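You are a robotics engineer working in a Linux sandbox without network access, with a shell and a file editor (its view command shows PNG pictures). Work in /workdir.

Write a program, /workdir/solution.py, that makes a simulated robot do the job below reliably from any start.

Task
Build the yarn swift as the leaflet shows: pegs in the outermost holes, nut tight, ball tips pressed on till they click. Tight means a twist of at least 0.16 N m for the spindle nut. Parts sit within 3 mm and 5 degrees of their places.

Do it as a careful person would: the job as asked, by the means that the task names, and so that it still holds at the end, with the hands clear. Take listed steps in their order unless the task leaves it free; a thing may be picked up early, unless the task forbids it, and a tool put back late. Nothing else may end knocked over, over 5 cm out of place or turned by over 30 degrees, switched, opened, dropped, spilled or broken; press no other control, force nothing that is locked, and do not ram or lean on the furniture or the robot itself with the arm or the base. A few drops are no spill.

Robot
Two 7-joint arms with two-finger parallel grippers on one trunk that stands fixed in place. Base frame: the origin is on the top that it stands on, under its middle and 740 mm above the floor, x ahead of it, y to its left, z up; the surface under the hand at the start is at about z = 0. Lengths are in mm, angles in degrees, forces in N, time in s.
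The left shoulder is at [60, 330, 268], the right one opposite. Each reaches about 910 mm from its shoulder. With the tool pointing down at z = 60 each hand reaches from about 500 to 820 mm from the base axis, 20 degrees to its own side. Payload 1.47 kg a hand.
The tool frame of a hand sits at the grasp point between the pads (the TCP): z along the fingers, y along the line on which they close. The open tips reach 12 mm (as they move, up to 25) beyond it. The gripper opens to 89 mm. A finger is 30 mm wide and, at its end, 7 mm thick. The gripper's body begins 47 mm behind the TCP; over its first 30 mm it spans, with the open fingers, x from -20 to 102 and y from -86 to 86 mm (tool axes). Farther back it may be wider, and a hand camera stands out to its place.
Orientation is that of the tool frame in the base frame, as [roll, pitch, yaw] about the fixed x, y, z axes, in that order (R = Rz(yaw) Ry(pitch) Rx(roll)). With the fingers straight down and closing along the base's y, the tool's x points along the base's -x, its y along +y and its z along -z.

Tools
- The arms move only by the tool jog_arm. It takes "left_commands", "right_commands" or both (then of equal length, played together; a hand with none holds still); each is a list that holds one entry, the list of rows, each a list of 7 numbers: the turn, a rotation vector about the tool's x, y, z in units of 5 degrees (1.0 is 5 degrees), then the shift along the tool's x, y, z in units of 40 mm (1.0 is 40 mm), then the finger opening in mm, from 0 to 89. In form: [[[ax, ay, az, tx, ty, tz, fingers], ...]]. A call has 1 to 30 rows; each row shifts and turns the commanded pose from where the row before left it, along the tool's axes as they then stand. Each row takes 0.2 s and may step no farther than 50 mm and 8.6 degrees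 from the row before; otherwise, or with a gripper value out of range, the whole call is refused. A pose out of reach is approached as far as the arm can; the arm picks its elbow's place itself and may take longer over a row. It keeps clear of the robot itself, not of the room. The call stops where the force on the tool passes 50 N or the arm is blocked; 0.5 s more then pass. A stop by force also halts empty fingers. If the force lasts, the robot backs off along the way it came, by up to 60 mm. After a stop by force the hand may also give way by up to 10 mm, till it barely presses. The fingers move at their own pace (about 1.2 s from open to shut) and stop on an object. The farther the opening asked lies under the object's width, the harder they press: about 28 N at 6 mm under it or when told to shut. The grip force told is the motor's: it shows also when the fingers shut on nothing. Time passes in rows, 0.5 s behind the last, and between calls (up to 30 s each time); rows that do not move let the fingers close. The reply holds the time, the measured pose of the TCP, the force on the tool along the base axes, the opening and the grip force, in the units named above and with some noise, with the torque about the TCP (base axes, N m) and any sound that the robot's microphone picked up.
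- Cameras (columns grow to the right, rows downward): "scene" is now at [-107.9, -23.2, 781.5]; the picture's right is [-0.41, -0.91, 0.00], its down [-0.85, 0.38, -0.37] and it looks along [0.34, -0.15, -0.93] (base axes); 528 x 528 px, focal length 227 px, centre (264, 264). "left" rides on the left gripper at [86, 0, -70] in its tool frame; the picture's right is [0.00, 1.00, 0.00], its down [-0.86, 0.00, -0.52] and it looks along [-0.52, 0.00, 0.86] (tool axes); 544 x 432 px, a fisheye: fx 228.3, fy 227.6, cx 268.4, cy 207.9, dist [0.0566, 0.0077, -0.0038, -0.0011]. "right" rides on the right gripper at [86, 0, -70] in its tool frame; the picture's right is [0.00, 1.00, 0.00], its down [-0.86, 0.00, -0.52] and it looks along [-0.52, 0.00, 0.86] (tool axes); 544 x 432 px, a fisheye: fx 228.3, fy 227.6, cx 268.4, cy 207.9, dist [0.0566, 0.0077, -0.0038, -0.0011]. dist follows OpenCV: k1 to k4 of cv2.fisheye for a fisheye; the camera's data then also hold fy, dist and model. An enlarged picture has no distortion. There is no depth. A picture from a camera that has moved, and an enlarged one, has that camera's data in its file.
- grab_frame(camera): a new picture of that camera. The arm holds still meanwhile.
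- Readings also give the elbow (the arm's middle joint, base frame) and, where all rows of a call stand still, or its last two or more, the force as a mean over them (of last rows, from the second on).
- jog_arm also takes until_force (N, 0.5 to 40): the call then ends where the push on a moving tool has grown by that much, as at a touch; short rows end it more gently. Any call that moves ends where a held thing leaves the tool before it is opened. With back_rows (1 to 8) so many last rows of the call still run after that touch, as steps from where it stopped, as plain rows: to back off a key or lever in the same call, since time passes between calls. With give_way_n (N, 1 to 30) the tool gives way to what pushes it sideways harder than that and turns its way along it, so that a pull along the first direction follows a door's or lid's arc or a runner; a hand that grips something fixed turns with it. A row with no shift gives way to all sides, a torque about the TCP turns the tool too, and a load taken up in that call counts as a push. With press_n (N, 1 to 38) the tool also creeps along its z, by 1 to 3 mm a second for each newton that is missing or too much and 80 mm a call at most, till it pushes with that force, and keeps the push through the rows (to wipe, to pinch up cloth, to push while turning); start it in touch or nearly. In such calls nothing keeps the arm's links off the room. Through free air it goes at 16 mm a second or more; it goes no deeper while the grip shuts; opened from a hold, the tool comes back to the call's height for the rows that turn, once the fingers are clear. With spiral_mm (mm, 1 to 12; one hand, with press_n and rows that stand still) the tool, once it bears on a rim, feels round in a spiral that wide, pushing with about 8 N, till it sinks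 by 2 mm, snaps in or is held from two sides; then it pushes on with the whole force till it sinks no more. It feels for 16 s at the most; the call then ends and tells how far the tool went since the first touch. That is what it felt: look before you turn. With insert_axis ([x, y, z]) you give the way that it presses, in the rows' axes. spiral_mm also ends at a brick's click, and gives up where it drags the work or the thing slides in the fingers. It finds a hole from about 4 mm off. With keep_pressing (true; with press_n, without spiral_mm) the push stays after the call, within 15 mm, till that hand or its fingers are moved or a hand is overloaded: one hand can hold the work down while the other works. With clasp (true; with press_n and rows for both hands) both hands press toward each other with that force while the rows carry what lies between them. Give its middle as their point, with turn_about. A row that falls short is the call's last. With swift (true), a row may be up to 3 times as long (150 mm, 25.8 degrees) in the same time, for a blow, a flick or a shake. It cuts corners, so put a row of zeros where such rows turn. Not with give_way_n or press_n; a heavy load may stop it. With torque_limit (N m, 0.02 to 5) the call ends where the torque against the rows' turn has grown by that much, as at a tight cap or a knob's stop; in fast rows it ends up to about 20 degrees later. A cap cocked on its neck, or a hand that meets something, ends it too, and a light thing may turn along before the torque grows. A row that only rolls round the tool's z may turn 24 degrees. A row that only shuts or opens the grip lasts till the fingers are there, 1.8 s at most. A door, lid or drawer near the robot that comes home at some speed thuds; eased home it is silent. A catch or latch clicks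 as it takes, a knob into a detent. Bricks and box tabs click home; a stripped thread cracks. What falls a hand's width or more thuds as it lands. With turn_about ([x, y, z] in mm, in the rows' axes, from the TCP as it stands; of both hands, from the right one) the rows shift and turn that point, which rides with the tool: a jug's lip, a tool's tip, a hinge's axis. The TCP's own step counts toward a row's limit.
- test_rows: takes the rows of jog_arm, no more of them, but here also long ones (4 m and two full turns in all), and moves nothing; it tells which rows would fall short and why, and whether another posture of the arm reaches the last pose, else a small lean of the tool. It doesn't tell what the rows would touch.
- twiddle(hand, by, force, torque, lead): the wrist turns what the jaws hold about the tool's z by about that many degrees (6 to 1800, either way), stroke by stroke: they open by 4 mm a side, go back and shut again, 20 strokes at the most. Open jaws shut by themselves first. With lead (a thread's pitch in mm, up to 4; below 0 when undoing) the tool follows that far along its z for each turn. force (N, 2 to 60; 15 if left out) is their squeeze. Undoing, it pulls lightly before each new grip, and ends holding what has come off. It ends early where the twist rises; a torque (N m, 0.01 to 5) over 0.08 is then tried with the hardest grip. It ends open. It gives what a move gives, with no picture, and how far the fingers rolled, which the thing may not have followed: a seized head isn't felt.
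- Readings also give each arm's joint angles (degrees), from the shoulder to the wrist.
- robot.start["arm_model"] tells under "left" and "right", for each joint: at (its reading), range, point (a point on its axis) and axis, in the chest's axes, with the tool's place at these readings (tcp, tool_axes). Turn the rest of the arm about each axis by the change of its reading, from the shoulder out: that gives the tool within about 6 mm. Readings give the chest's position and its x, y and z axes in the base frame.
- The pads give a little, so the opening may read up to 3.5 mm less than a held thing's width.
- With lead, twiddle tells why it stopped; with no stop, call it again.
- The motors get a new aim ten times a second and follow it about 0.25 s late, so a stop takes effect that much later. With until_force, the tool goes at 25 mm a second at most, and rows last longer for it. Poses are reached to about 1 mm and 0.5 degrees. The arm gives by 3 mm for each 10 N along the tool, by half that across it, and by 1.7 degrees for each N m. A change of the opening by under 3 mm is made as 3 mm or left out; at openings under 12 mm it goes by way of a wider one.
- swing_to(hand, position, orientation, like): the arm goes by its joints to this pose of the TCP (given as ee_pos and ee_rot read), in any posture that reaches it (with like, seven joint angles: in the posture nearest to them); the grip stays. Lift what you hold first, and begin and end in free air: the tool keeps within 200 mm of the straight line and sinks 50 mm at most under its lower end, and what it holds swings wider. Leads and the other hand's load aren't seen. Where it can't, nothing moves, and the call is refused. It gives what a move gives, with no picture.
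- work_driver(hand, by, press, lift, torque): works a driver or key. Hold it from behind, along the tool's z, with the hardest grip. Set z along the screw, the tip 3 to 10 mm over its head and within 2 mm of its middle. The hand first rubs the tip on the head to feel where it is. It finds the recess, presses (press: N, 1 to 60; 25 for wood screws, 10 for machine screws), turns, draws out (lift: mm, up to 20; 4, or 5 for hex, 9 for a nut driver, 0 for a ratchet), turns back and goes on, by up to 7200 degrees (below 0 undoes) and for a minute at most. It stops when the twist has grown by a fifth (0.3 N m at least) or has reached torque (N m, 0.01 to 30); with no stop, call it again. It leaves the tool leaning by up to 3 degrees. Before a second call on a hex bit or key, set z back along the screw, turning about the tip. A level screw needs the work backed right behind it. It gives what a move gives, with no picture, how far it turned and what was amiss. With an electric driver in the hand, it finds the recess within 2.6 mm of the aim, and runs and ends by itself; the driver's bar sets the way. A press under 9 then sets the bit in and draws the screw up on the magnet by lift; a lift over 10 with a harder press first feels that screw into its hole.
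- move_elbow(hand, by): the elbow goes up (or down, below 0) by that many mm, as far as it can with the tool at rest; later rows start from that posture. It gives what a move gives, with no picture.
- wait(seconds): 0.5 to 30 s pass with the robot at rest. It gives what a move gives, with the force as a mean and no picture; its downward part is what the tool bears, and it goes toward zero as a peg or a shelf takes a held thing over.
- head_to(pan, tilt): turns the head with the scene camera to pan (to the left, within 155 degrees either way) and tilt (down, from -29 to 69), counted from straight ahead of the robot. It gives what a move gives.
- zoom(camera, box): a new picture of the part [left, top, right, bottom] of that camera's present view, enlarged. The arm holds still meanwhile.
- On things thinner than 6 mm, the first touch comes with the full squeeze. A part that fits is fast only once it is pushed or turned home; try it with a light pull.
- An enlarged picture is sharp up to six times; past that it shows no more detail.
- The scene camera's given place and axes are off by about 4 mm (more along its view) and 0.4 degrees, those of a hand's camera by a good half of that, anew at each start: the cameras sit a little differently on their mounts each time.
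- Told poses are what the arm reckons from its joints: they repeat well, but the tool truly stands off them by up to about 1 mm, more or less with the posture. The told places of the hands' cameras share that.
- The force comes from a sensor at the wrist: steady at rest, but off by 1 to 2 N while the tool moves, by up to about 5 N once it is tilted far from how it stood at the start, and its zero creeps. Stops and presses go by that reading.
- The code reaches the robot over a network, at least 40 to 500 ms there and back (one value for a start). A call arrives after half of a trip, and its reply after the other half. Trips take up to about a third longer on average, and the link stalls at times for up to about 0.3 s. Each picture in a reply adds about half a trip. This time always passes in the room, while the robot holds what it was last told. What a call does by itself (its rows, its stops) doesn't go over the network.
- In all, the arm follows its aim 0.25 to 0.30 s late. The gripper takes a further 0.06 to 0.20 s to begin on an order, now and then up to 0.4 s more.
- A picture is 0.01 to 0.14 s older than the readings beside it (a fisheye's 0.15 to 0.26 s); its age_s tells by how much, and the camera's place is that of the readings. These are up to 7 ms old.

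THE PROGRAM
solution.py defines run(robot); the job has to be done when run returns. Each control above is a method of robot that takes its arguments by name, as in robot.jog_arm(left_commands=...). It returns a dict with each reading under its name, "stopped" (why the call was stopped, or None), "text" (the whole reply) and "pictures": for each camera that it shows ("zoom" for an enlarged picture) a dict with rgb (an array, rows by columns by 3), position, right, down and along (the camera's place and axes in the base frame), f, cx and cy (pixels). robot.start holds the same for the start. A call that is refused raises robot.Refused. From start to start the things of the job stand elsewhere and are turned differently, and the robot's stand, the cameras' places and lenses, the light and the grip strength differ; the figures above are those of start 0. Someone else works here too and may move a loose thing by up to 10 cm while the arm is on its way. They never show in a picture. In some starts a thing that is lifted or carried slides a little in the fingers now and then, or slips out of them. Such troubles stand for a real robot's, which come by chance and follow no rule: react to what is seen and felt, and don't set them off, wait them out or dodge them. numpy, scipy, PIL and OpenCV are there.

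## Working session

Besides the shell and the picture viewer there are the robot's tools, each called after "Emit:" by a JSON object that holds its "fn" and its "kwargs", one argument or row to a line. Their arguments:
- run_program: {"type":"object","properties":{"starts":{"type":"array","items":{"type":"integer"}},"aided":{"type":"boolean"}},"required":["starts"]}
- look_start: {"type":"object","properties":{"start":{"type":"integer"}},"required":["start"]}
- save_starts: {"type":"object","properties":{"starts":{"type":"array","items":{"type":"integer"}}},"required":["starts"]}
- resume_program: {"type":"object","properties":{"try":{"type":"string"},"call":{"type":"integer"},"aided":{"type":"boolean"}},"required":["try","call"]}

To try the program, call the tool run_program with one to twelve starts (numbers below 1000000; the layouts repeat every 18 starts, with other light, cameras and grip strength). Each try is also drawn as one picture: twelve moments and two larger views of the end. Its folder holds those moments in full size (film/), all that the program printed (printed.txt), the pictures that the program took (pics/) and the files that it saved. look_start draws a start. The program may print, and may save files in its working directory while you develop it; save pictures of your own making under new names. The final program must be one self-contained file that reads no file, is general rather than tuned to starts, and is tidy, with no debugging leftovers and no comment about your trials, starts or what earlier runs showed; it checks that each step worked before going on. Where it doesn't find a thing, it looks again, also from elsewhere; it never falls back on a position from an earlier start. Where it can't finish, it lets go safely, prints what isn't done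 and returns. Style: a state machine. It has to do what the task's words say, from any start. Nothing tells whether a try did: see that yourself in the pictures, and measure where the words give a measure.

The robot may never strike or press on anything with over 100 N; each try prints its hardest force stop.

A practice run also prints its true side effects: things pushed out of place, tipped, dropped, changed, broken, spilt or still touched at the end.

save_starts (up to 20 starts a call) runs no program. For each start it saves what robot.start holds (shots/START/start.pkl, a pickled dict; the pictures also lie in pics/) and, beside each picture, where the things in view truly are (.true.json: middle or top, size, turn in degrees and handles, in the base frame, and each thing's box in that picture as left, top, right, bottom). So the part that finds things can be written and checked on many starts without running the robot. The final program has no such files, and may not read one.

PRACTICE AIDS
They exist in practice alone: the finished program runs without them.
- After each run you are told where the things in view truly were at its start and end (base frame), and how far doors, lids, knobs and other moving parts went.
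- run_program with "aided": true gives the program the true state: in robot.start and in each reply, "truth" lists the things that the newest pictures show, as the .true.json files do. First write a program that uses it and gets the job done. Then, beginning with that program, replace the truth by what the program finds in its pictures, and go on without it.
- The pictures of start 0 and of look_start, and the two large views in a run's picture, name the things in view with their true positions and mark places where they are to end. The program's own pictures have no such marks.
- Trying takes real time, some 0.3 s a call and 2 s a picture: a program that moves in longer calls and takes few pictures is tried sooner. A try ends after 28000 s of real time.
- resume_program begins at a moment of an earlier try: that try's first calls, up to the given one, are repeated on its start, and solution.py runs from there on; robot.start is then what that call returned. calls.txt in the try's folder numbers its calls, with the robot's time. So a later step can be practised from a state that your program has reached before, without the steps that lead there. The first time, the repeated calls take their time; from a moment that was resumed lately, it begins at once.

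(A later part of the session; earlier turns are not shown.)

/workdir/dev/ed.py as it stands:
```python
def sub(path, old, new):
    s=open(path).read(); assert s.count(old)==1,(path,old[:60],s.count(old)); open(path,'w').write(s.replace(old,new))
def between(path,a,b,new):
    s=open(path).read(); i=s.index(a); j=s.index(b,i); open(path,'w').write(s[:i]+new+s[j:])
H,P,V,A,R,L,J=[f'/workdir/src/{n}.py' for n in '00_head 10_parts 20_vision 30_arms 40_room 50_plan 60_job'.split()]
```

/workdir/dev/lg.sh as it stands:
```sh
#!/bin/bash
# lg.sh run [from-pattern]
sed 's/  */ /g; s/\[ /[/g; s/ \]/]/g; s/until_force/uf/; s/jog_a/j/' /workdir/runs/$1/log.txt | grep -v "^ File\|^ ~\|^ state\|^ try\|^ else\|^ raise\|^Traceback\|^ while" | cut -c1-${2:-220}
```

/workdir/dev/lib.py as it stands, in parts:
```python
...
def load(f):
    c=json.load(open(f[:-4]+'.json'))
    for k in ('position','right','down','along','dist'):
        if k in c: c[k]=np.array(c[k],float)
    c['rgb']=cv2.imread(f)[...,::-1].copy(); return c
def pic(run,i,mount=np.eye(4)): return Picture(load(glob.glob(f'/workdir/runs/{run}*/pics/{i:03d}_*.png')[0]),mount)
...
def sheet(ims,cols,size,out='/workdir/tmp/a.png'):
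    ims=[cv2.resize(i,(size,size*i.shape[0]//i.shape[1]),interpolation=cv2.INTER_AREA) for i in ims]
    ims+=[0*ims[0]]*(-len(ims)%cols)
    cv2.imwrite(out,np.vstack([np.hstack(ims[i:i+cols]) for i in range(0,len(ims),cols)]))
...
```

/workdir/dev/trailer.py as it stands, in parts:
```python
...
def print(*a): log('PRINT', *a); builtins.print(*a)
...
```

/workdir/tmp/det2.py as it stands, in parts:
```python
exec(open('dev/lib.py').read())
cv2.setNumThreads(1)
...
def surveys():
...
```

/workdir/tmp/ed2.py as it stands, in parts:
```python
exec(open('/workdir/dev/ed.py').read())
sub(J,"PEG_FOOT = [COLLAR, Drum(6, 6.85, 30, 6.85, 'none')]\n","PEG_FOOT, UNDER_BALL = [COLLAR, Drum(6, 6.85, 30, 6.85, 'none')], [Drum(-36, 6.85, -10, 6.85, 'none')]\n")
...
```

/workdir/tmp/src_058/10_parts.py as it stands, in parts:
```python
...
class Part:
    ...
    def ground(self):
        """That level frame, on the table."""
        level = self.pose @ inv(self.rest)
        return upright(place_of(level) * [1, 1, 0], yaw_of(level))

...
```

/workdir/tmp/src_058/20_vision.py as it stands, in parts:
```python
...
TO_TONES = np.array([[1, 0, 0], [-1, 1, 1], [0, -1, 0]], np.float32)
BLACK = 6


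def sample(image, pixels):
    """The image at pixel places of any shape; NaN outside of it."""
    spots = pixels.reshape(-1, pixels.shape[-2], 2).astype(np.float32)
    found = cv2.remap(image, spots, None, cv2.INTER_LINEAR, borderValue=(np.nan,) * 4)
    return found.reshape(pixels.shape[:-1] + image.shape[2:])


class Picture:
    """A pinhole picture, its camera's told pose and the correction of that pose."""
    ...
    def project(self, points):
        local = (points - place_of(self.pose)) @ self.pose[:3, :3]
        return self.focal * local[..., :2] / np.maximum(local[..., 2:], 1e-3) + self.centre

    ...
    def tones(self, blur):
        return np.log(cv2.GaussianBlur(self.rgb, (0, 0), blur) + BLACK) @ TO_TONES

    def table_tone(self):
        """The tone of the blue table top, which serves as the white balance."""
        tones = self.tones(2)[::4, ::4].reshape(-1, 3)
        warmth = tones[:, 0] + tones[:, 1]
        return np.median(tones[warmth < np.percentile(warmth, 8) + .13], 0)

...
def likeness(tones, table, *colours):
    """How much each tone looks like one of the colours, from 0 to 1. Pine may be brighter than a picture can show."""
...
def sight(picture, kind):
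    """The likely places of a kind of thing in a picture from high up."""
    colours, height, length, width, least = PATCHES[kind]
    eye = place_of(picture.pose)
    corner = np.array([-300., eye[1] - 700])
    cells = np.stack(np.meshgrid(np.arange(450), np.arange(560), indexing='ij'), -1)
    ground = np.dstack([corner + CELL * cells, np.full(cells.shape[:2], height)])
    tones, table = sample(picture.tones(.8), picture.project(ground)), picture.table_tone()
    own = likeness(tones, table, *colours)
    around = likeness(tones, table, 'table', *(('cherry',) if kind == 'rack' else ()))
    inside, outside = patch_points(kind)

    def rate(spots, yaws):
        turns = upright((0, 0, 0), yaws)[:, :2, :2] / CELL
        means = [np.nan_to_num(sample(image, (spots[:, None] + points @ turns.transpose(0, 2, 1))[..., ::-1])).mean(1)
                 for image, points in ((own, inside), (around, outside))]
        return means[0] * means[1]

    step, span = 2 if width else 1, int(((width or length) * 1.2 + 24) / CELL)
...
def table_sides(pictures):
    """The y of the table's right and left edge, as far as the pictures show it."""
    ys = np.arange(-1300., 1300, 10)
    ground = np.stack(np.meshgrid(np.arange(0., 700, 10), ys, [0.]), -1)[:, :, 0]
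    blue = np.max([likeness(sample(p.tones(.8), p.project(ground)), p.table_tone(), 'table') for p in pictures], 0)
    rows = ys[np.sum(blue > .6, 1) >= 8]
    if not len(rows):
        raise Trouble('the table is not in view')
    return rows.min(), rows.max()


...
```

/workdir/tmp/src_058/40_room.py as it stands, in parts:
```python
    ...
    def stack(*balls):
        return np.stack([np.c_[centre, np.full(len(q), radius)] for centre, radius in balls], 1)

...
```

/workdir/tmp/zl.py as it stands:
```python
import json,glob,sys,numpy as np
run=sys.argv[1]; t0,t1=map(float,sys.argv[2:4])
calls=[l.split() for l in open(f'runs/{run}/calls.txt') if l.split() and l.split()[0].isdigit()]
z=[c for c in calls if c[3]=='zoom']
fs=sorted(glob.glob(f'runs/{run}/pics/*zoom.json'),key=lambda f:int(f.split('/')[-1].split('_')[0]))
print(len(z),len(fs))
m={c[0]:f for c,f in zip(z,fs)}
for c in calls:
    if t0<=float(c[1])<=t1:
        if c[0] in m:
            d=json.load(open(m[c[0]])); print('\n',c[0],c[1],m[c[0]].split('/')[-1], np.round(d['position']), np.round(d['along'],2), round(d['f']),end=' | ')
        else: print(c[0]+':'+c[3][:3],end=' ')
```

View /workdir/tmp/a.png

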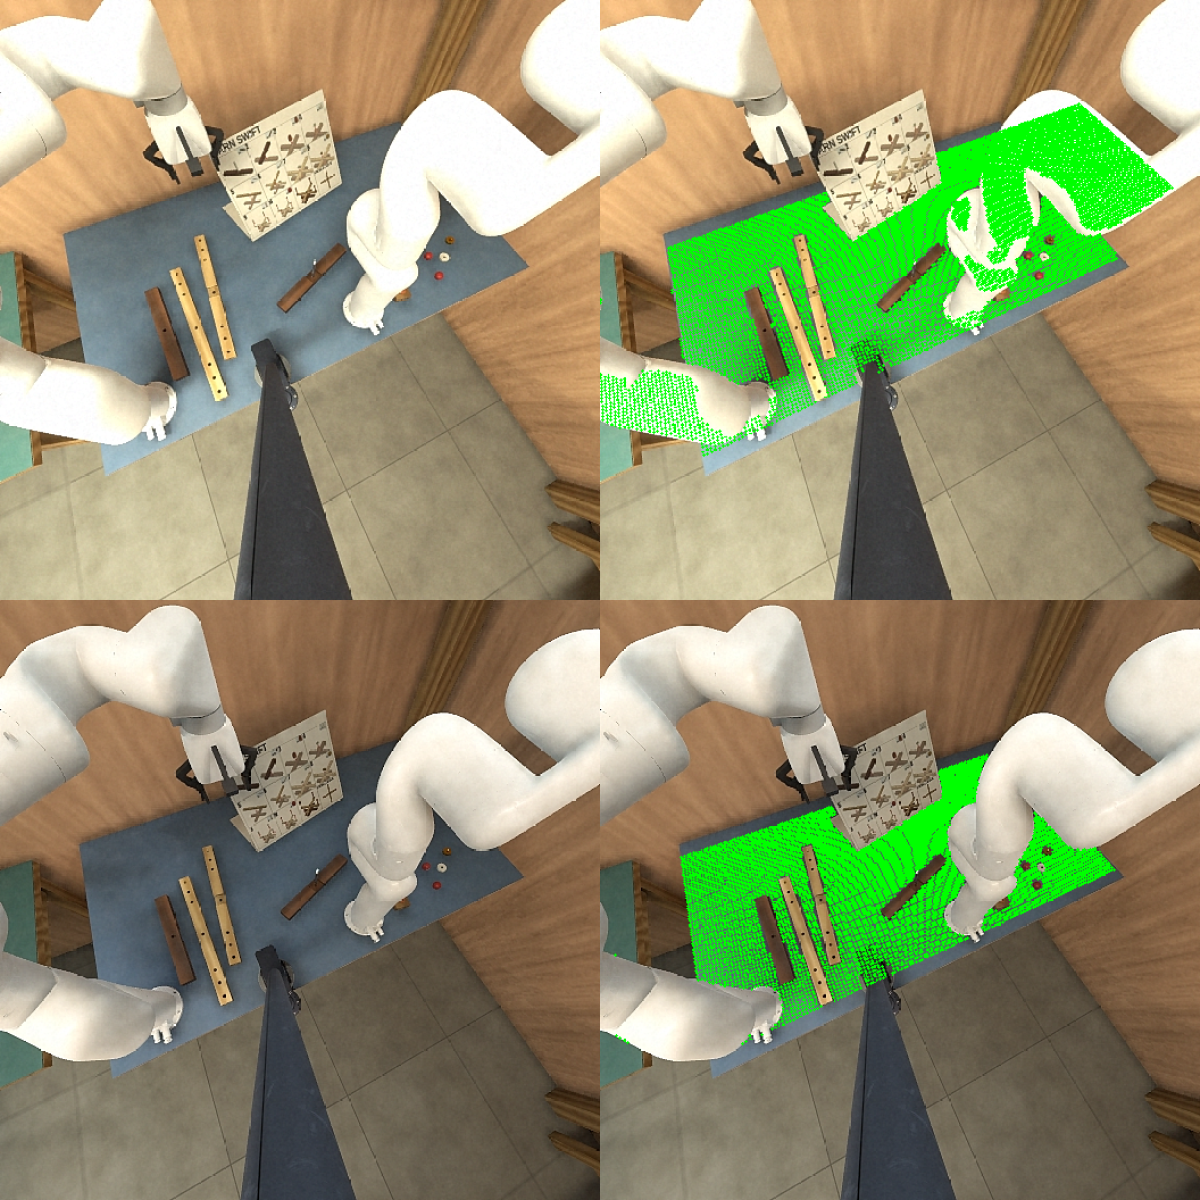

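View /workdir/runs/058_start168/film.png

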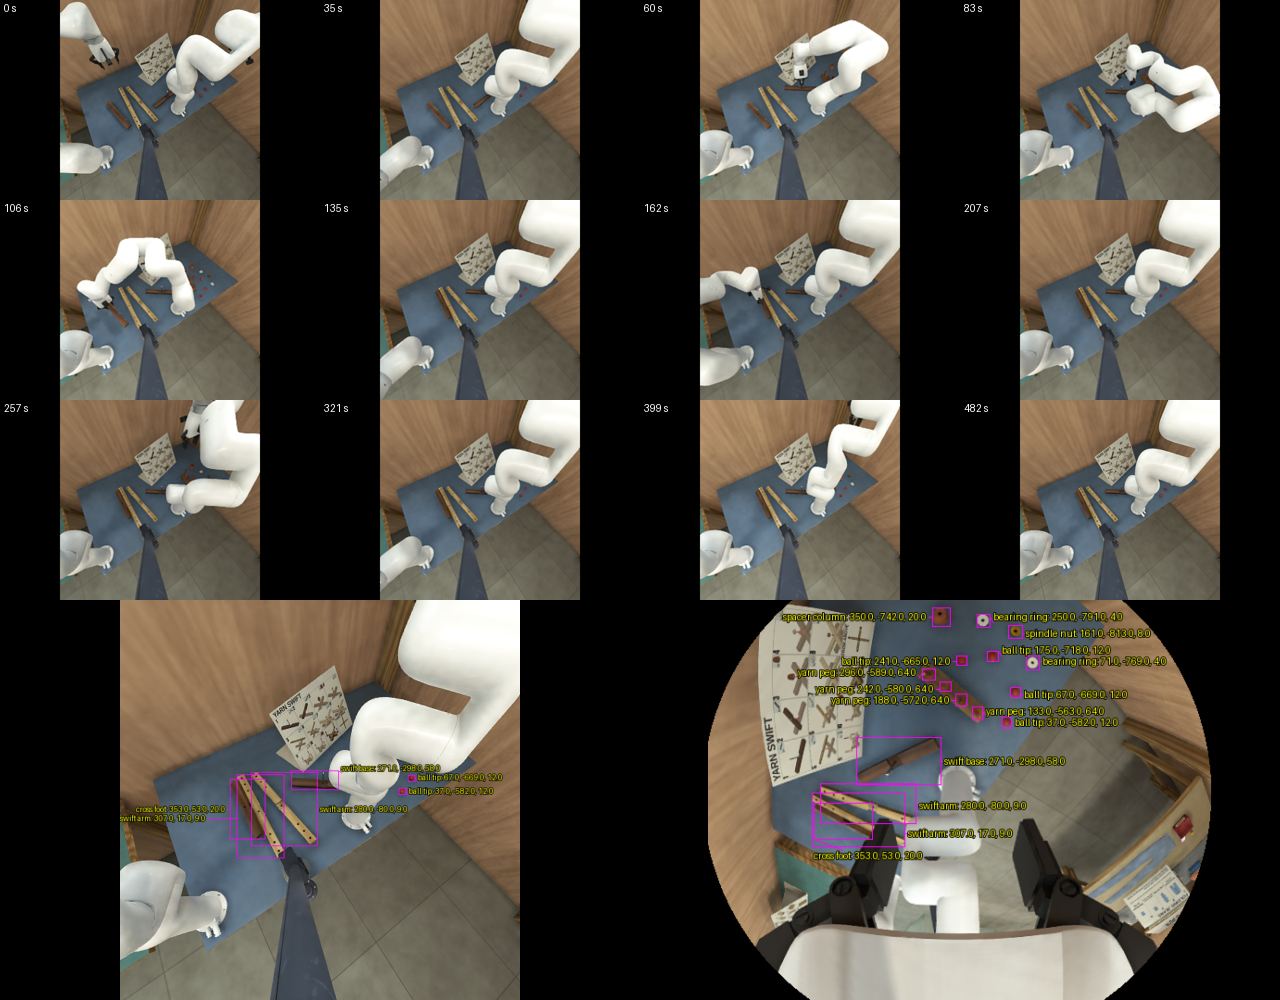

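```bash
cd /workdir && for s in 161 163; do echo == $s; grep twiddle runs/058_start$s/calls.txt | tr '\n' ';'; echo; t0=$(grep twiddle runs/058_start$s/calls.txt | head -1 | awk '{print $2-130}'); t1=$(grep twiddle runs/058_start$s/calls.txt | tail -1 | awk '{print $2+30}'); python3 tmp/zl.py 058_start$s $t0 $t1 | cut -c1-420; echo; done
```

```text
== 161
355 570.2 s twiddle;356 572.3 s twiddle;357 574.5 s twiddle;358 576.6 s twiddle;359 578.7 s twiddle;360 580.8 s twiddle;370 662.8 s twiddle;371 721.2 s twiddle;
142 142
286:swi 
 287 441.8 326_zoom.json [391. 209. 253.] [-0.51 -0.02 -0.86] 812 | 
 288 442.0 327_zoom.json [391. 209. 253.] [-0.51 -0.02 -0.86] 1694 | 289:jog 290:jog 291:jog 292:jog 293:jog 294:jog 295:jog 296:jog 297:jog 298:jog 299:jog 
 300 460.8 340_zoom.json [392. 209. 235.] [-0.51 -0.02 -0.86] 1555 | 
 301 461.1 341_zoom.json [392. 209. 235.] [-0.51 -0.02 -0.86] 1088 | 302:swi 303:swi 304:swi 305:swi 306:swi 307:jog 
 308 472.5 348_zoom.json [  89. -118.  125.] [-0.74 -0.42 -0.53] 1179 | 309:jog 310:jog 311:jog 312:jog 313:jog 314:jog 315:jog 316:jog 317:jog 318:jog 319:jog 320:jog 321:swi 322:swi 323:swi 324:jog 325:jog 326:jog 327:jog 328:jog 329:swi 330:swi 331:jog 
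 332 506.8 374_zoom.json [350.  51. 167.] [-0.48  0.18 -0.86] 1406 | 333:jog 334:jog 335:jog 336:jog 337:jog 338:jog 
 339 515.7 381_zoom.json [350.  52.  98.] [-0.49  0.18 -0.86] 837 | 340:jog 341:jog 342:swi 
 343 522.3 385_zoom.json [393. 208. 254.] [-0.52 -0.02 -0.85] 836 | 
 344 522.5 386_zoom.json [393. 208. 254.] [-0.52 -0.02 -0.85] 1697 | 345:jog 346:jog 347:jog 348:jog 349:jog 350:jog 351:jog 352:jog 353:jog 354:jog 355:twi 356:twi 357:twi 358:twi 359:twi 360:twi 361:jog 362:jog 363:jog 364:jog 365:jog 
 366 587.3 410_zoom.json [351. 131. 234.] [-0.27  0.44 -0.86] 984 | 
 367 587.6 411_zoom.json [351. 131. 234.] [-0.27  0.44 -0.86] 717 | 368:swi 369:jog 370:twi 371:twi 372:jog 373:jog 374:jog 375:jog 376:jog 377:jog 378:jog 379:jog 
 380 730.8 426_zoom.json [367. 145. 235.] [-0.36  0.37 -0.86] 984 | 381:jog 382:swi 
 383 735.0 429_zoom.json [378. 254. 270.] [-0.42 -0.29 -0.86] 1691 | 
 384 735.5 430_zoom.json [378. 254. 270.] [-0.43 -0.29 -0.86] 290 | 385:swi 386:jog 
 387 739.7 433_zoom.json [433.  17. 232.] [-0.51 -0.06 -0.86] 769 | 388:jog 389:jog 390:jog 391:jog 392:jog 393:jog 394:jog 395:jog 
 396 750.2 442_zoom.json [436.  13. 162.] [-0.51 -0.06 -0.86] 438 | 

== 163
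331 704.7 s twiddle;332 773.2 s twiddle;333 796.4 s twiddle;366 862.1 s twiddle;
152 152
298:jog 299:jog 300:jog 301:swi 302:swi 303:jog 304:jog 305:jog 306:jog 307:jog 308:swi 309:swi 310:jog 
 311 599.6 356_zoom.json [ 96.  24. 167.] [ 0.33  0.4  -0.85] 1406 | 312:jog 313:jog 314:jog 315:jog 316:jog 317:jog 
 318 611.7 363_zoom.json [98. 24. 97.] [ 0.33  0.4  -0.85] 836 | 319:jog 320:jog 321:swi 322:swi 
 323 621.4 369_zoom.json [329. 296. 255.] [-0.32  0.4  -0.86] 835 | 
 324 622.1 370_zoom.json [329. 296. 255.] [-0.32  0.4  -0.86] 1697 | 325:jog 326:jog 327:jog 328:jog 329:jog 330:jog 331:twi 332:twi 333:twi 334:jog 335:jog 336:jog 337:jog 338:jog 339:jog 340:jog 341:jog 342:jog 343:jog 344:jog 345:jog 346:jog 347:jog 348:jog 349:jog 350:jog 351:jog 352:jog 353:jog 354:jog 355:jog 356:jog 357:jog 358:jog 359:jog 360:jog 361:jog 
 362 839.3 411_zoom.json [251. 280. 235.] [ 0.15  0.5  -0.85] 966 | 
 363 840.1 412_zoom.json [251. 280. 235.] [ 0.15  0.5  -0.85] 717 | 364:swi 365:jog 366:twi 367:jog 368:jog 369:jog 370:jog 371:jog 372:jog 373:jog 
 374 873.5 424_zoom.json [193. 334. 235.] [ 0.49  0.16 -0.86] 984 | 375:jog 376:swi 
 377 881.3 427_zoom.json [327. 430. 270.] [-0.31 -0.41 -0.86] 1691 | 
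 378 882.4 428_zoom.json [327. 430. 270.] [-0.31 -0.41 -0.86] 290 | 379:swi 380:jog 381:jog 
```

Emit:
{"fn": "save_starts", "kwargs": {
  "starts": [5000,5001,5002,5003,5004,5005,5006,5007,5008,5009,5010,5011,5012,5013,5014,5015,5016,5017,5018,5019]
}}

```text
shots/5000: start.pkl, 
shots/5001: start.pkl, 
shots/5002: start.pkl, 
shots/5003: start.pkl, 
shots/5004: start.pkl, 
shots/5005: start.pkl, 
shots/5006: start.pkl, 
shots/5007: start.pkl, 
shots/5008: start.pkl, 
shots/5009: start.pkl, 
shots/5010: start.pkl, 
shots/5011: start.pkl, 
shots/5012: start.pkl, 
shots/5013: start.pkl, 
shots/5014: start.pkl, 
shots/5015: start.pkl, 
shots/5016: start.pkl, 
shots/5017: start.pkl, 
shots/5018: start.pkl, 
shots/5019: start.pkl, 
```

```bash
cd /workdir && cat > tmp/v3.py <<'EOF'
exec(open('dev/lib.py').read())
ims=[]
for run,ids in (('058_start161',(385,386,410,411)),('058_start163',(370,411,412,424))):
  for i in ids:
    im=cv2.resize(pic(run,i).rgb.astype(np.uint8)[...,::-1].copy(),(544,544)); cv2.putText(im,run[-3:]+' '+str(i),(4,26),0,.9,(0,255,255),2); ims.append(im)
sheet(ims,4,360)
EOF
python3 tmp/v3.py; for r in 056_start90 056_start97; do dev/lg.sh $r 330 | awk '/STATE thread_on.*built 7/,/STATE check.*built 7/'; done
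```

```text
STATE thread_on call 234 built 7 nut
 235 340s j r 1 [307.7 -235.5 156.] [179.9 0.1 55.7] F [0.1 0.1 -0.4] T [0 2 0] w 29.5 26.9
 236 342s j r 2 [307.3 -236.4 147.3] [179.9 0.1 55.7] F [-0.3 -0.3 -0.4] T [2 -6 0] w 29.5 26.6
 237 342s j r 1 [307.5 -235.1 156.3] [179.9 0.1 55.7] F [-0.2 -0.3 -0.7] T [4 -3 -1] w 29.5 26.9
 238 343s j r 2 [307.5 -235.4 147.5] [179.9 0.1 55.7] F [-0.3 -0.7 -1.1] T [9 -4 0] w 29.5 26.4
 239 344s j r 1 [307.1 -235.4 155.7] [179.9 0.1 55.7] F [0.2 -0.8 -1.] T [12 2 0] w 29.5 26.9
 240 345s j r 2 [307.2 -235.5 147.6] [-180. 0.1 55.7] F [-0.4 -0.8 -0.5] T [12 -7 -1] w 29.5 27.1
 241 347s j r 12 {'uf': 4} [307.3 -235.8 141.3] [179.9 0.1 55.7] F [-0.2 -0.9 -0.5] T [7 0 0] w 29.5 27.4 stopped in row 8 (righ
 242 351s j r 17 [307.9 -235.9 139.] [-180. 0.1 55.7] F [-0.2 -0.8 -0.8] T [7 0 -2] w 29.5 26.4
 243 353s j r 5 {'uf': 4} [307.7 -236.3 133.7] [-180. 0.1 55.7] F [0. -0.9 -0.7] T [11 2 1] w 29.5 26.8
STATE start_nut call 243 built 7 nut
 244 354s j r 18 {'uf': 3} [307.4 -236.2 132.6] [-180. 0.1 55.7] F [-0.4 -0.8 -0.3] T [8 7 0] w 29.5 27.5 stopped in row 3 (righ
STATE screw_down call 244 built 7 nut
 245 413s twidd r {'by': 1800, 'force': 15, 'torque': 0.07, 'lead': 1.25} [307.6 -235.5 128.9] [-179.7 0.1 175.9] F [0.2 -0.5 -0.3] T [7 2 0] w 44.8 0.0 fingers rolled: 960.0 strokes: 6
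 246 481s twidd r {'by': 1800, 'force': 15, 'torque': 0.07, 'lead': 1.25} [306.8 -234.7 125.4] [180. -0.3 175.7] F [0.2 -0.1 -0.6] T [1 3 -1] w 44.5 0.1 fingers rolled: 900.0 strokes: 6
 247 519s twidd r {'by': 1800, 'force': 15, 'torque': 0.07, 'lead': 1.25} [306.9 -234.9 124.8] [180. -0.2 -48.6] F [-0.3 -0.6 -0.7] T [9 -5 -1] w 43.9 0.1 fingers rolled: 259.0 strokes: 4 stopped: the twist at the wrist rose to the torque asked for
STATE tighten call 247 built 7 nut
 248 520s j r 1 [306.5 -235.9 125.5] [180. -0.2 -48.6] F [-0.3 -0.2 -0.6] T [3 -4 -1] w 43.9 0.0
 249 522s j r 2 [307.5 -236. 125.8] [180. -0.2 -48.6] F [0.3 0.3 -0.6] T [2 0 -2] w 28.8 27.3
 250 523s j r 3 [307.8 -235.6 125.7] [179.8 -0.2 -48.6] F [-3.7 -1.1 6.9] T [-8 8 -3] w 28.8 27.1
 251 524s j r 2 [307.8 -235.8 125.3] [-179.8 0. -50.9] F [-2.6 -0.2 5.6] T [9 3 26] w 29.2 27.0
 252 525s j r 2 [307.7 -235.7 125.3] [-179.8 0. -51.2] F [-0.6 -0.6 -0.4] T [8 -5 10] w 29.2 27.6
STATE check call 252 built 7 nut
STATE thread_on call 233 built 7 nut
 234 382s j r 2 [270.9 -289.1 154.4] [180. 0.1 54.7] F [0.3 -0.1 -0.7] T [1 6 1] w 30.1 28.1
 235 383s j r 2 [270.5 -289.4 146.7] [-179.9 0.2 54.7] F [-0.1 0.1 -1.1] T [-2 0 -1] w 30.1 28.1
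 236 386s j r 12 {'uf': 4} [270. -289.2 132.] [-179.9 0.2 54.7] F [0.2 0.2 -0.5] T [-4 13 0] w 30.1 28.3
STATE start_nut call 236 built 7 nut
 237 387s j r 17 {'uf': 3} [270.2 -289.2 132.] [-179.9 0.2 54.7] F [0.3 -0.6 0.1] T [4 13 0] w 30.1 27.4 stopped in row 3 (righ
STATE screw_down call 237 built 7 nut
 238 456s twidd r {'by': 1800, 'force': 15, 'torque': 0.07, 'lead': 1.25} [270.5 -288.8 127.9] [-179.4 0.4 174.8] F [0.7 0.2 -0.6] T [-3 13 0] w 45.0 0.0 fingers rolled: 1140.0 strokes: 7
 239 520s twidd r {'by': 1800, 'force': 15, 'torque': 0.07, 'lead': 1.25} [270. -287.3 124.] [-178.7 0.1 164.1] F [0.3 0. 0.] T [0 8 -1] w 45.0 0.1 fingers rolled: 910.0 strokes: 6
 240 544s twidd r {'by': 1800, 'force': 15, 'torque': 0.07, 'lead': 1.25} [269.9 -287. 122.9] [180. -1.1 -110.2] F [0.2 0.4 -0.7] T [-6 5 1] w 44.3 0.0 fingers rolled: 84.0 strokes: 3 stopped: the twist at the wrist rose to the torque asked for
STATE tighten call 240 built 7 nut
 241 545s j r 2 [270.4 -288.9 125.7] [-179.8 0. -110.2] F [0.4 0. 0.] T [0 9 1] w 44.3 0.2
 242 547s j r 2 [270.2 -288.6 125.7] [-179.9 -0.1 -110.2] F [-0.8 -0.1 -0.5] T [7 11 1] w 29.4 28.2
 243 548s j r 3 [270.3 -288.4 125.7] [-179.9 -0.1 -110.1] F [-2.7 -0.5 4.9] T [1 16 0] w 29.4 27.9
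 244 549s j r 2 [270.3 -288.4 125.4] [-179.8 -0.1 -112.5] F [-1.4 0.6 3.6] T [9 15 24] w 29.4 27.9
 245 550s j r 2 [270.3 -288.4 125.4] [-179.9 -0.1 -112.8] F [-0.2 -0.3 -0.3] T [9 9 12] w 29.4 28.2
STATE check call 245 built 7 nut
```

View /workdir/tmp/a.png

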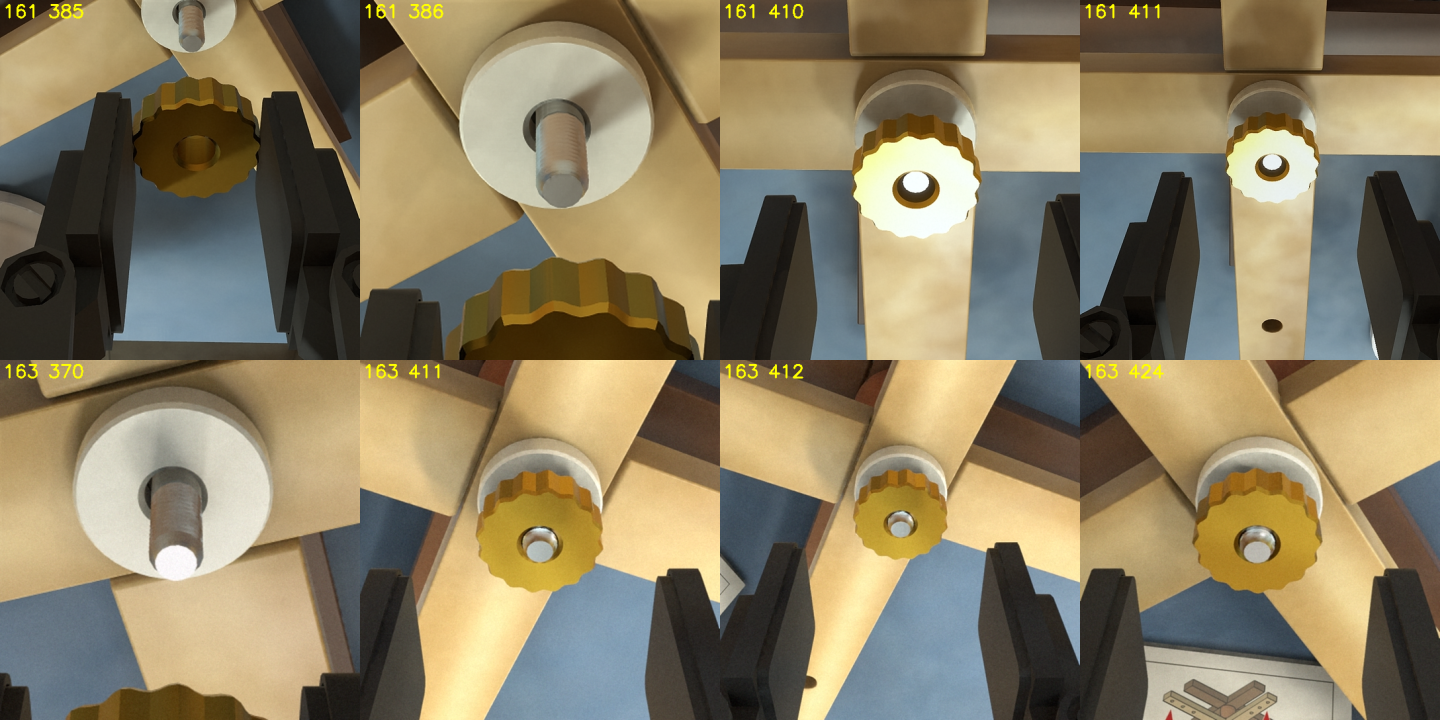

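Emit:
{"fn": "save_starts", "kwargs": {
  "starts": [5020,5021,5022,5023,5024,5025,5026,5027,5028,5029,5030,5031,5032,5033,5034,5035,5036,5037,5038,5039]
}}

```text
shots/5020: start.pkl, 
shots/5021: start.pkl, 
shots/5022: start.pkl, 
shots/5023: start.pkl, 
shots/5024: start.pkl, 
shots/5025: start.pkl, 
shots/5026: start.pkl, 
shots/5027: start.pkl, 
shots/5028: start.pkl, 
shots/5029: start.pkl, 
shots/5030: start.pkl, 
shots/5031: start.pkl, 
shots/5032: start.pkl, 
shots/5033: start.pkl, 
shots/5034: start.pkl, 
shots/5035: start.pkl, 
shots/5036: start.pkl, 
shots/5037: start.pkl, 
shots/5038: start.pkl, 
shots/5039: start.pkl, 
```

```bash
cd /workdir && cat > tmp/ts.py <<'EOF'
exec(open('dev/lib.py').read())
S={}
for f in sorted(glob.glob('runs/0*_start*/pics/000_scene.png')): S.setdefault(int(f.split('start')[1].split('/')[0]),load(f))
for f in glob.glob('shots/5*/start.pkl'): S[int(f.split('/')[1])]=pickle.load(open(f,'rb'))['pictures']['scene']
ref=pickle.load(open('tmp/sides.pkl','rb'))
def alter(d,g): 
    d=dict(d); d['rgb']=np.clip(d['rgb']*np.array(g),0,255); 
    return d
if __name__=='__main__':
  T=np.array([Picture(d).table_tone() for d in S.values()]); print(len(S),'tone min',T.min(0),'max',T.max(0),'warmth',np.sort(T[:,0]+T[:,1])[[0,1,-3,-2,-1]],'G',np.sort(np.exp(T[:,2]))[[0,1,-4,-3,-2,-1]])
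  print({k:tuple(map(int,v)) for k,v in ref.items()})
  for g in (1,1.25,1.5,.7,(1.3,1.25,1.2),(1.2,1.25,1.3)):
    e={s:table_sides([Picture(alter(d,g))])[0]-ref[s%18][0] for s,d in S.items()}
    v=np.sort(list(e.values())); print(g,'err',v[:6],v[-6:],'bad',sum(v<-25))
EOF
python3 tmp/ts.py
```

```text
Traceback (most recent call last):
  File "/workdir/tmp/ts.py", line 3, in <module>
    for f in sorted(glob.glob('runs/0*_start*/pics/000_scene.png')): S.setdefault(int(f.split('start')[1].split('/')[0]),load(f))
                                                                                                                         ~~~~^^^
  File "<string>", line 5, in load
FileNotFoundError: [Errno 2] No such file or directory: 'runs/001_start0/pics/000_scene.json'
```

```bash
cd /workdir && sed -i "s#for f in sorted(glob.glob('runs/0\*_start\*/pics/000_scene.png')): S.setdefault(int(f.split('start')\[1\].split('/')\[0\]),load(f))#for f in sorted(glob.glob('runs/0*_start*/pics/000_scene.json')): S.setdefault(int(f.split('start')[1].split('/')[0]),load(f[:-5]+'.png'))#" tmp/ts.py && python3 tmp/ts.py
```

```text
157 tone min [-0.27 -0.21  4.1 ] max [-0.03 -0.02  4.86] warmth [-0.43 -0.43 -0.13 -0.08 -0.06] G [ 60.31  67.68 105.82 106.24 108.89 129.05]
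{0: (-920, 650), 1: (-410, 980), 2: (-1020, 380), 3: (-420, 980), 4: (-1010, 390), 5: (-410, 970), 6: (-1010, 380), 7: (-1020, 390), 8: (-410, 990), 9: (-430, 980), 10: (-520, 880), 11: (-420, 980), 12: (-910, 480), 13: (-460, 950), 14: (-430, 980), 15: (-1020, 380), 16: (-910, 490), 17: (-470, 930)}
1 err [-380. -260.  -20.  -20.  -20.  -20.] [160. 160. 170. 170. 170. 180.] bad 2
1.25 err [-380. -380. -380. -290. -290. -290.] [160. 160. 170. 170. 170. 180.] bad 17
1.5 err [-390. -390. -390. -390. -380. -380.] [140. 160. 160. 160. 170. 170.] bad 44
0.7 err [-380. -270.  -20.  -20.  -20.  -20.] [160. 160. 170. 170. 170. 180.] bad 2
(1.3, 1.25, 1.2) err [-390. -390. -390. -390. -390. -390.] [ 20.  20.  20.  30. 130. 160.] bad 61
(1.2, 1.25, 1.3) err [-290.  -20.  -20.  -20.  -20.  -10.] [160. 160. 170. 170. 180. 180.] bad 1
```

```bash
cd /workdir && cat > tmp/e1.py <<'EOF'
exec(open('/workdir/dev/ed.py').read())
sub(V, "BLACK = 6\n", "# What is added to a pixel's values before their log is taken, and the red from which a pixel counts as burnt out.\nBLACK, BURNT = 6, 235\n")
sub(V, """        tones = self.tones(2)[::4, ::4].reshape(-1, 3)
""", """        tones = self.tones(2)[::4, ::4][self.rgb[::4, ::4, 0] < BURNT]
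""")
between(V, "    blue = np.max([likeness(", "    if not len(rows):", """    blue = np.zeros(ground.shape[:2], bool)
    for picture in pictures:
        pixels = picture.project(ground)
        blue |= ((likeness(sample(picture.tones(.8), pixels), picture.table_tone(), 'table') > .6)
                 & (sample(picture.rgb, pixels)[..., 0] < BURNT))
    rows = ys[blue.sum(1) >= 8]
""")
EOF
python3 tmp/e1.py; python3 tmp/ts.py
```

```text
157 tone min [-0.27 -0.21  4.1 ] max [-0.03 -0.02  4.87] warmth [-0.43 -0.43 -0.13 -0.08 -0.06] G [ 60.31  67.68 106.16 106.3  108.89 129.91]
{0: (-920, 650), 1: (-410, 980), 2: (-1020, 380), 3: (-420, 980), 4: (-1010, 390), 5: (-410, 970), 6: (-1010, 380), 7: (-1020, 390), 8: (-410, 990), 9: (-430, 980), 10: (-520, 880), 11: (-420, 980), 12: (-910, 480), 13: (-460, 950), 14: (-430, 980), 15: (-1020, 380), 16: (-910, 490), 17: (-470, 930)}
1 err [-250.  -20.  -20.  -20.  -20.  -20.] [160. 160. 170. 170. 170. 180.] bad 1
1.25 err [-20. -20. -20. -20. -20. -10.] [160. 160. 170. 170. 170. 180.] bad 0
1.5 err [-20. -20. -20. -20. -20. -10.] [160. 160. 160. 170. 170. 170.] bad 0
0.7 err [-380. -270.  -20.  -20.  -20.  -20.] [160. 160. 170. 170. 170. 180.] bad 2
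(1.3, 1.25, 1.2) err [-260.  -20.  -20.  -20.  -20.  -20.] [130. 160. 160. 170. 170. 170.] bad 1
(1.2, 1.25, 1.3) err [-20. -20. -20. -20. -20. -10.] [160. 160. 170. 170. 180. 180.] bad 0
```

```bash
cd /workdir && cat > tmp/v3.py <<'EOF'
__name__='m'
exec(open('tmp/ts.py').read())
e={s:table_sides([Picture(d)])[0]-ref[s%18][0] for s,d in S.items()}
o=sorted(e,key=e.get); print([(s,s%18,e[s]) for s in o if e[s]<-25 or e[s]>30])
w=sorted(S,key=lambda s:-Picture(S[s]).table_tone()[:2].sum()); print(w[:5])
ims=[]
for s in (o[0],o[-1],w[0]):
    P=Picture(S[s])
    ys = np.arange(-1300., 1300, 10)
    ground = np.stack(np.meshgrid(np.arange(0., 700, 10), ys, [0.]), -1)[:, :, 0]
    T=sample(P.tones(.8), P.project(ground))
    blue=(likeness(T, P.table_tone(), 'table')>.6)&(sample(P.rgb,P.project(ground))[...,0]<BURNT)
    print(s,table_sides([P]),P.table_tone(), T[:15][blue[:15]].mean(0))
    im=P.rgb.astype(np.uint8)[...,::-1].copy(); ims.append(im.copy())
    for u in P.project(ground)[blue]: cv2.circle(im,tuple(int(v) for v in u),1,(0,255,0),-1)
    ims.append(im)
sheet(ims[::2]+ims[1::2],3,480)
EOF
python3 tmp/v3.py 2>&1 | grep -v Warn
```

```text
  print(s,table_sides([P]),P.table_tone(), T[:15][blue[:15]].mean(0))
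  ret = um.true_divide(
[(5004, 0, np.float64(-250.0)), (90, 0, np.float64(40.0)), (72, 0, np.float64(60.0)), (132, 6, np.float64(120.0)), (79, 7, np.float64(140.0)), (20, 2, np.float64(160.0)), (76, 4, np.float64(160.0)), (110, 2, np.float64(160.0)), (130, 4, np.float64(170.0)), (148, 4, np.float64(170.0)), (5028, 6, np.float64(170.0)), (5037, 15, np.float64(180.0))]
[152, 75, 147, 44, 74]
5004 (np.float64(-1170.0), np.float64(620.0)) [-0.12 -0.06  4.51] [-0.01  0.01  5.49]
5037 (np.float64(-840.0), np.float64(380.0)) [-0.17 -0.07  4.64] [nan nan nan]
152 (np.float64(-430.0), np.float64(980.0)) [-0.04 -0.02  4.35] [nan nan nan]
```

View /workdir/tmp/a.png

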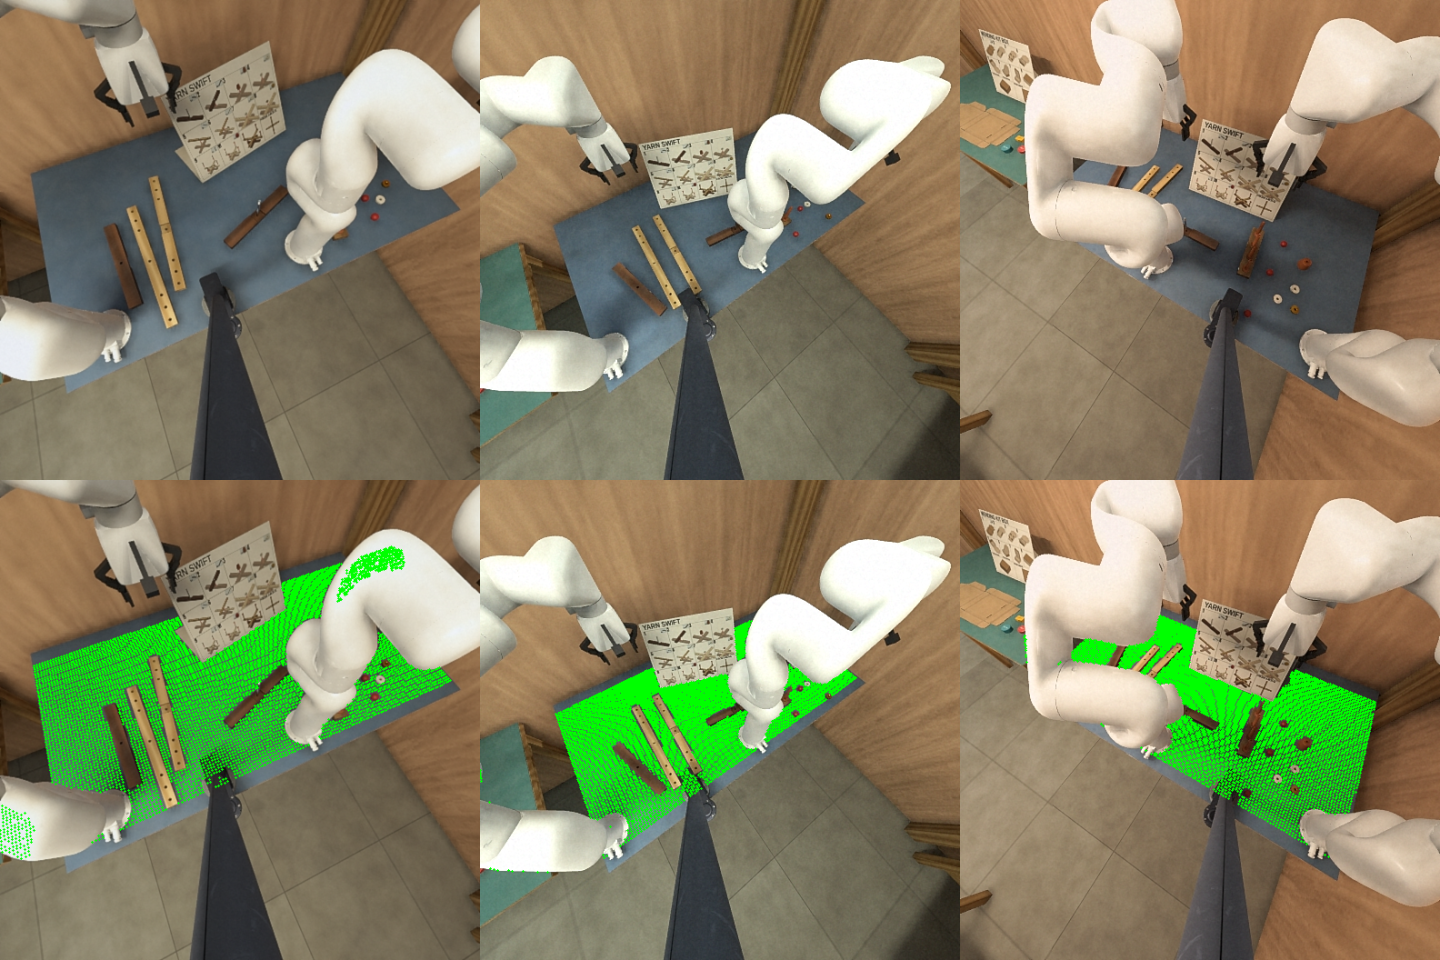

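```bash
cd /workdir && cat > tmp/e1.py <<'EOF'
exec(open('/workdir/dev/ed.py').read())
sub(V, "BLACK, BURNT = 6, 235", "BLACK, BURNT = 6, 205")
between(V, "        pixels = picture.project(ground)\n        blue |=", "    rows = ys[blue", """        tones, table = sample(picture.tones(.8), picture.project(ground)), picture.table_tone()
        dull = tones[..., 2] < min(table[2] + .5, math.log(BURNT))
        blue |= dull & (likeness(tones, table, 'table') > .6)
""")
sub(V, "and the red from which a pixel counts as burnt out", "and the green from which it may be burnt out")
sub(V, "[self.rgb[::4, ::4, 0] < BURNT]", "[self.rgb[::4, ::4, 1] < BURNT]")
EOF
python3 tmp/e1.py; python3 tmp/ts.py; cat > tmp/v4.py <<'EOF'
import sys; __name__='m'
exec(open('tmp/det2.py').read())
ref=pickle.load(open('tmp/sides.pkl','rb'))
e={st:table_sides([Picture(load(f)) for f in fs])[0]-ref[st%18][0] for st,fs in surveys().items()}
print(len(e),sorted((int(v),k) for k,v in e.items())[:6],sorted((int(v),k) for k,v in e.items())[-6:])
EOF
python3 tmp/v4.py
```

```text
157 tone min [-0.27 -0.21  4.1 ] max [-0.03 -0.02  4.87] warmth [-0.43 -0.43 -0.13 -0.08 -0.06] G [ 60.42  67.67 106.21 106.35 108.9  129.91]
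{0: (-920, 650), 1: (-410, 980), 2: (-1020, 380), 3: (-420, 980), 4: (-1010, 390), 5: (-410, 970), 6: (-1010, 380), 7: (-1020, 390), 8: (-410, 990), 9: (-430, 980), 10: (-520, 880), 11: (-420, 980), 12: (-910, 480), 13: (-460, 950), 14: (-430, 980), 15: (-1020, 380), 16: (-910, 490), 17: (-470, 930)}
1 err [-20. -20. -20. -20. -20. -10.] [160. 160. 170. 170. 170. 180.] bad 0
1.25 err [-20. -20. -20. -20. -20. -10.] [160. 160. 170. 170. 170. 180.] bad 0
1.5 err [-20. -20. -20. -20. -20. -10.] [160. 160. 160. 170. 170. 180.] bad 0
0.7 err [-20. -20. -20. -20. -20. -20.] [160. 160. 170. 170. 170. 180.] bad 0
(1.3, 1.25, 1.2) err [-20. -20. -20. -20. -20. -10.] [160. 160. 170. 170. 170. 170.] bad 0
(1.2, 1.25, 1.3) err [-20. -20. -20. -20. -20. -10.] [160. 160. 170. 170. 180. 180.] bad 0
105 [(-10, 70), (-10, 73), (-10, 76), (-10, 78), (-10, 91), (-10, 131)] [(20, 86), (20, 99), (20, 104), (20, 117), (20, 135), (20, 158)]
```

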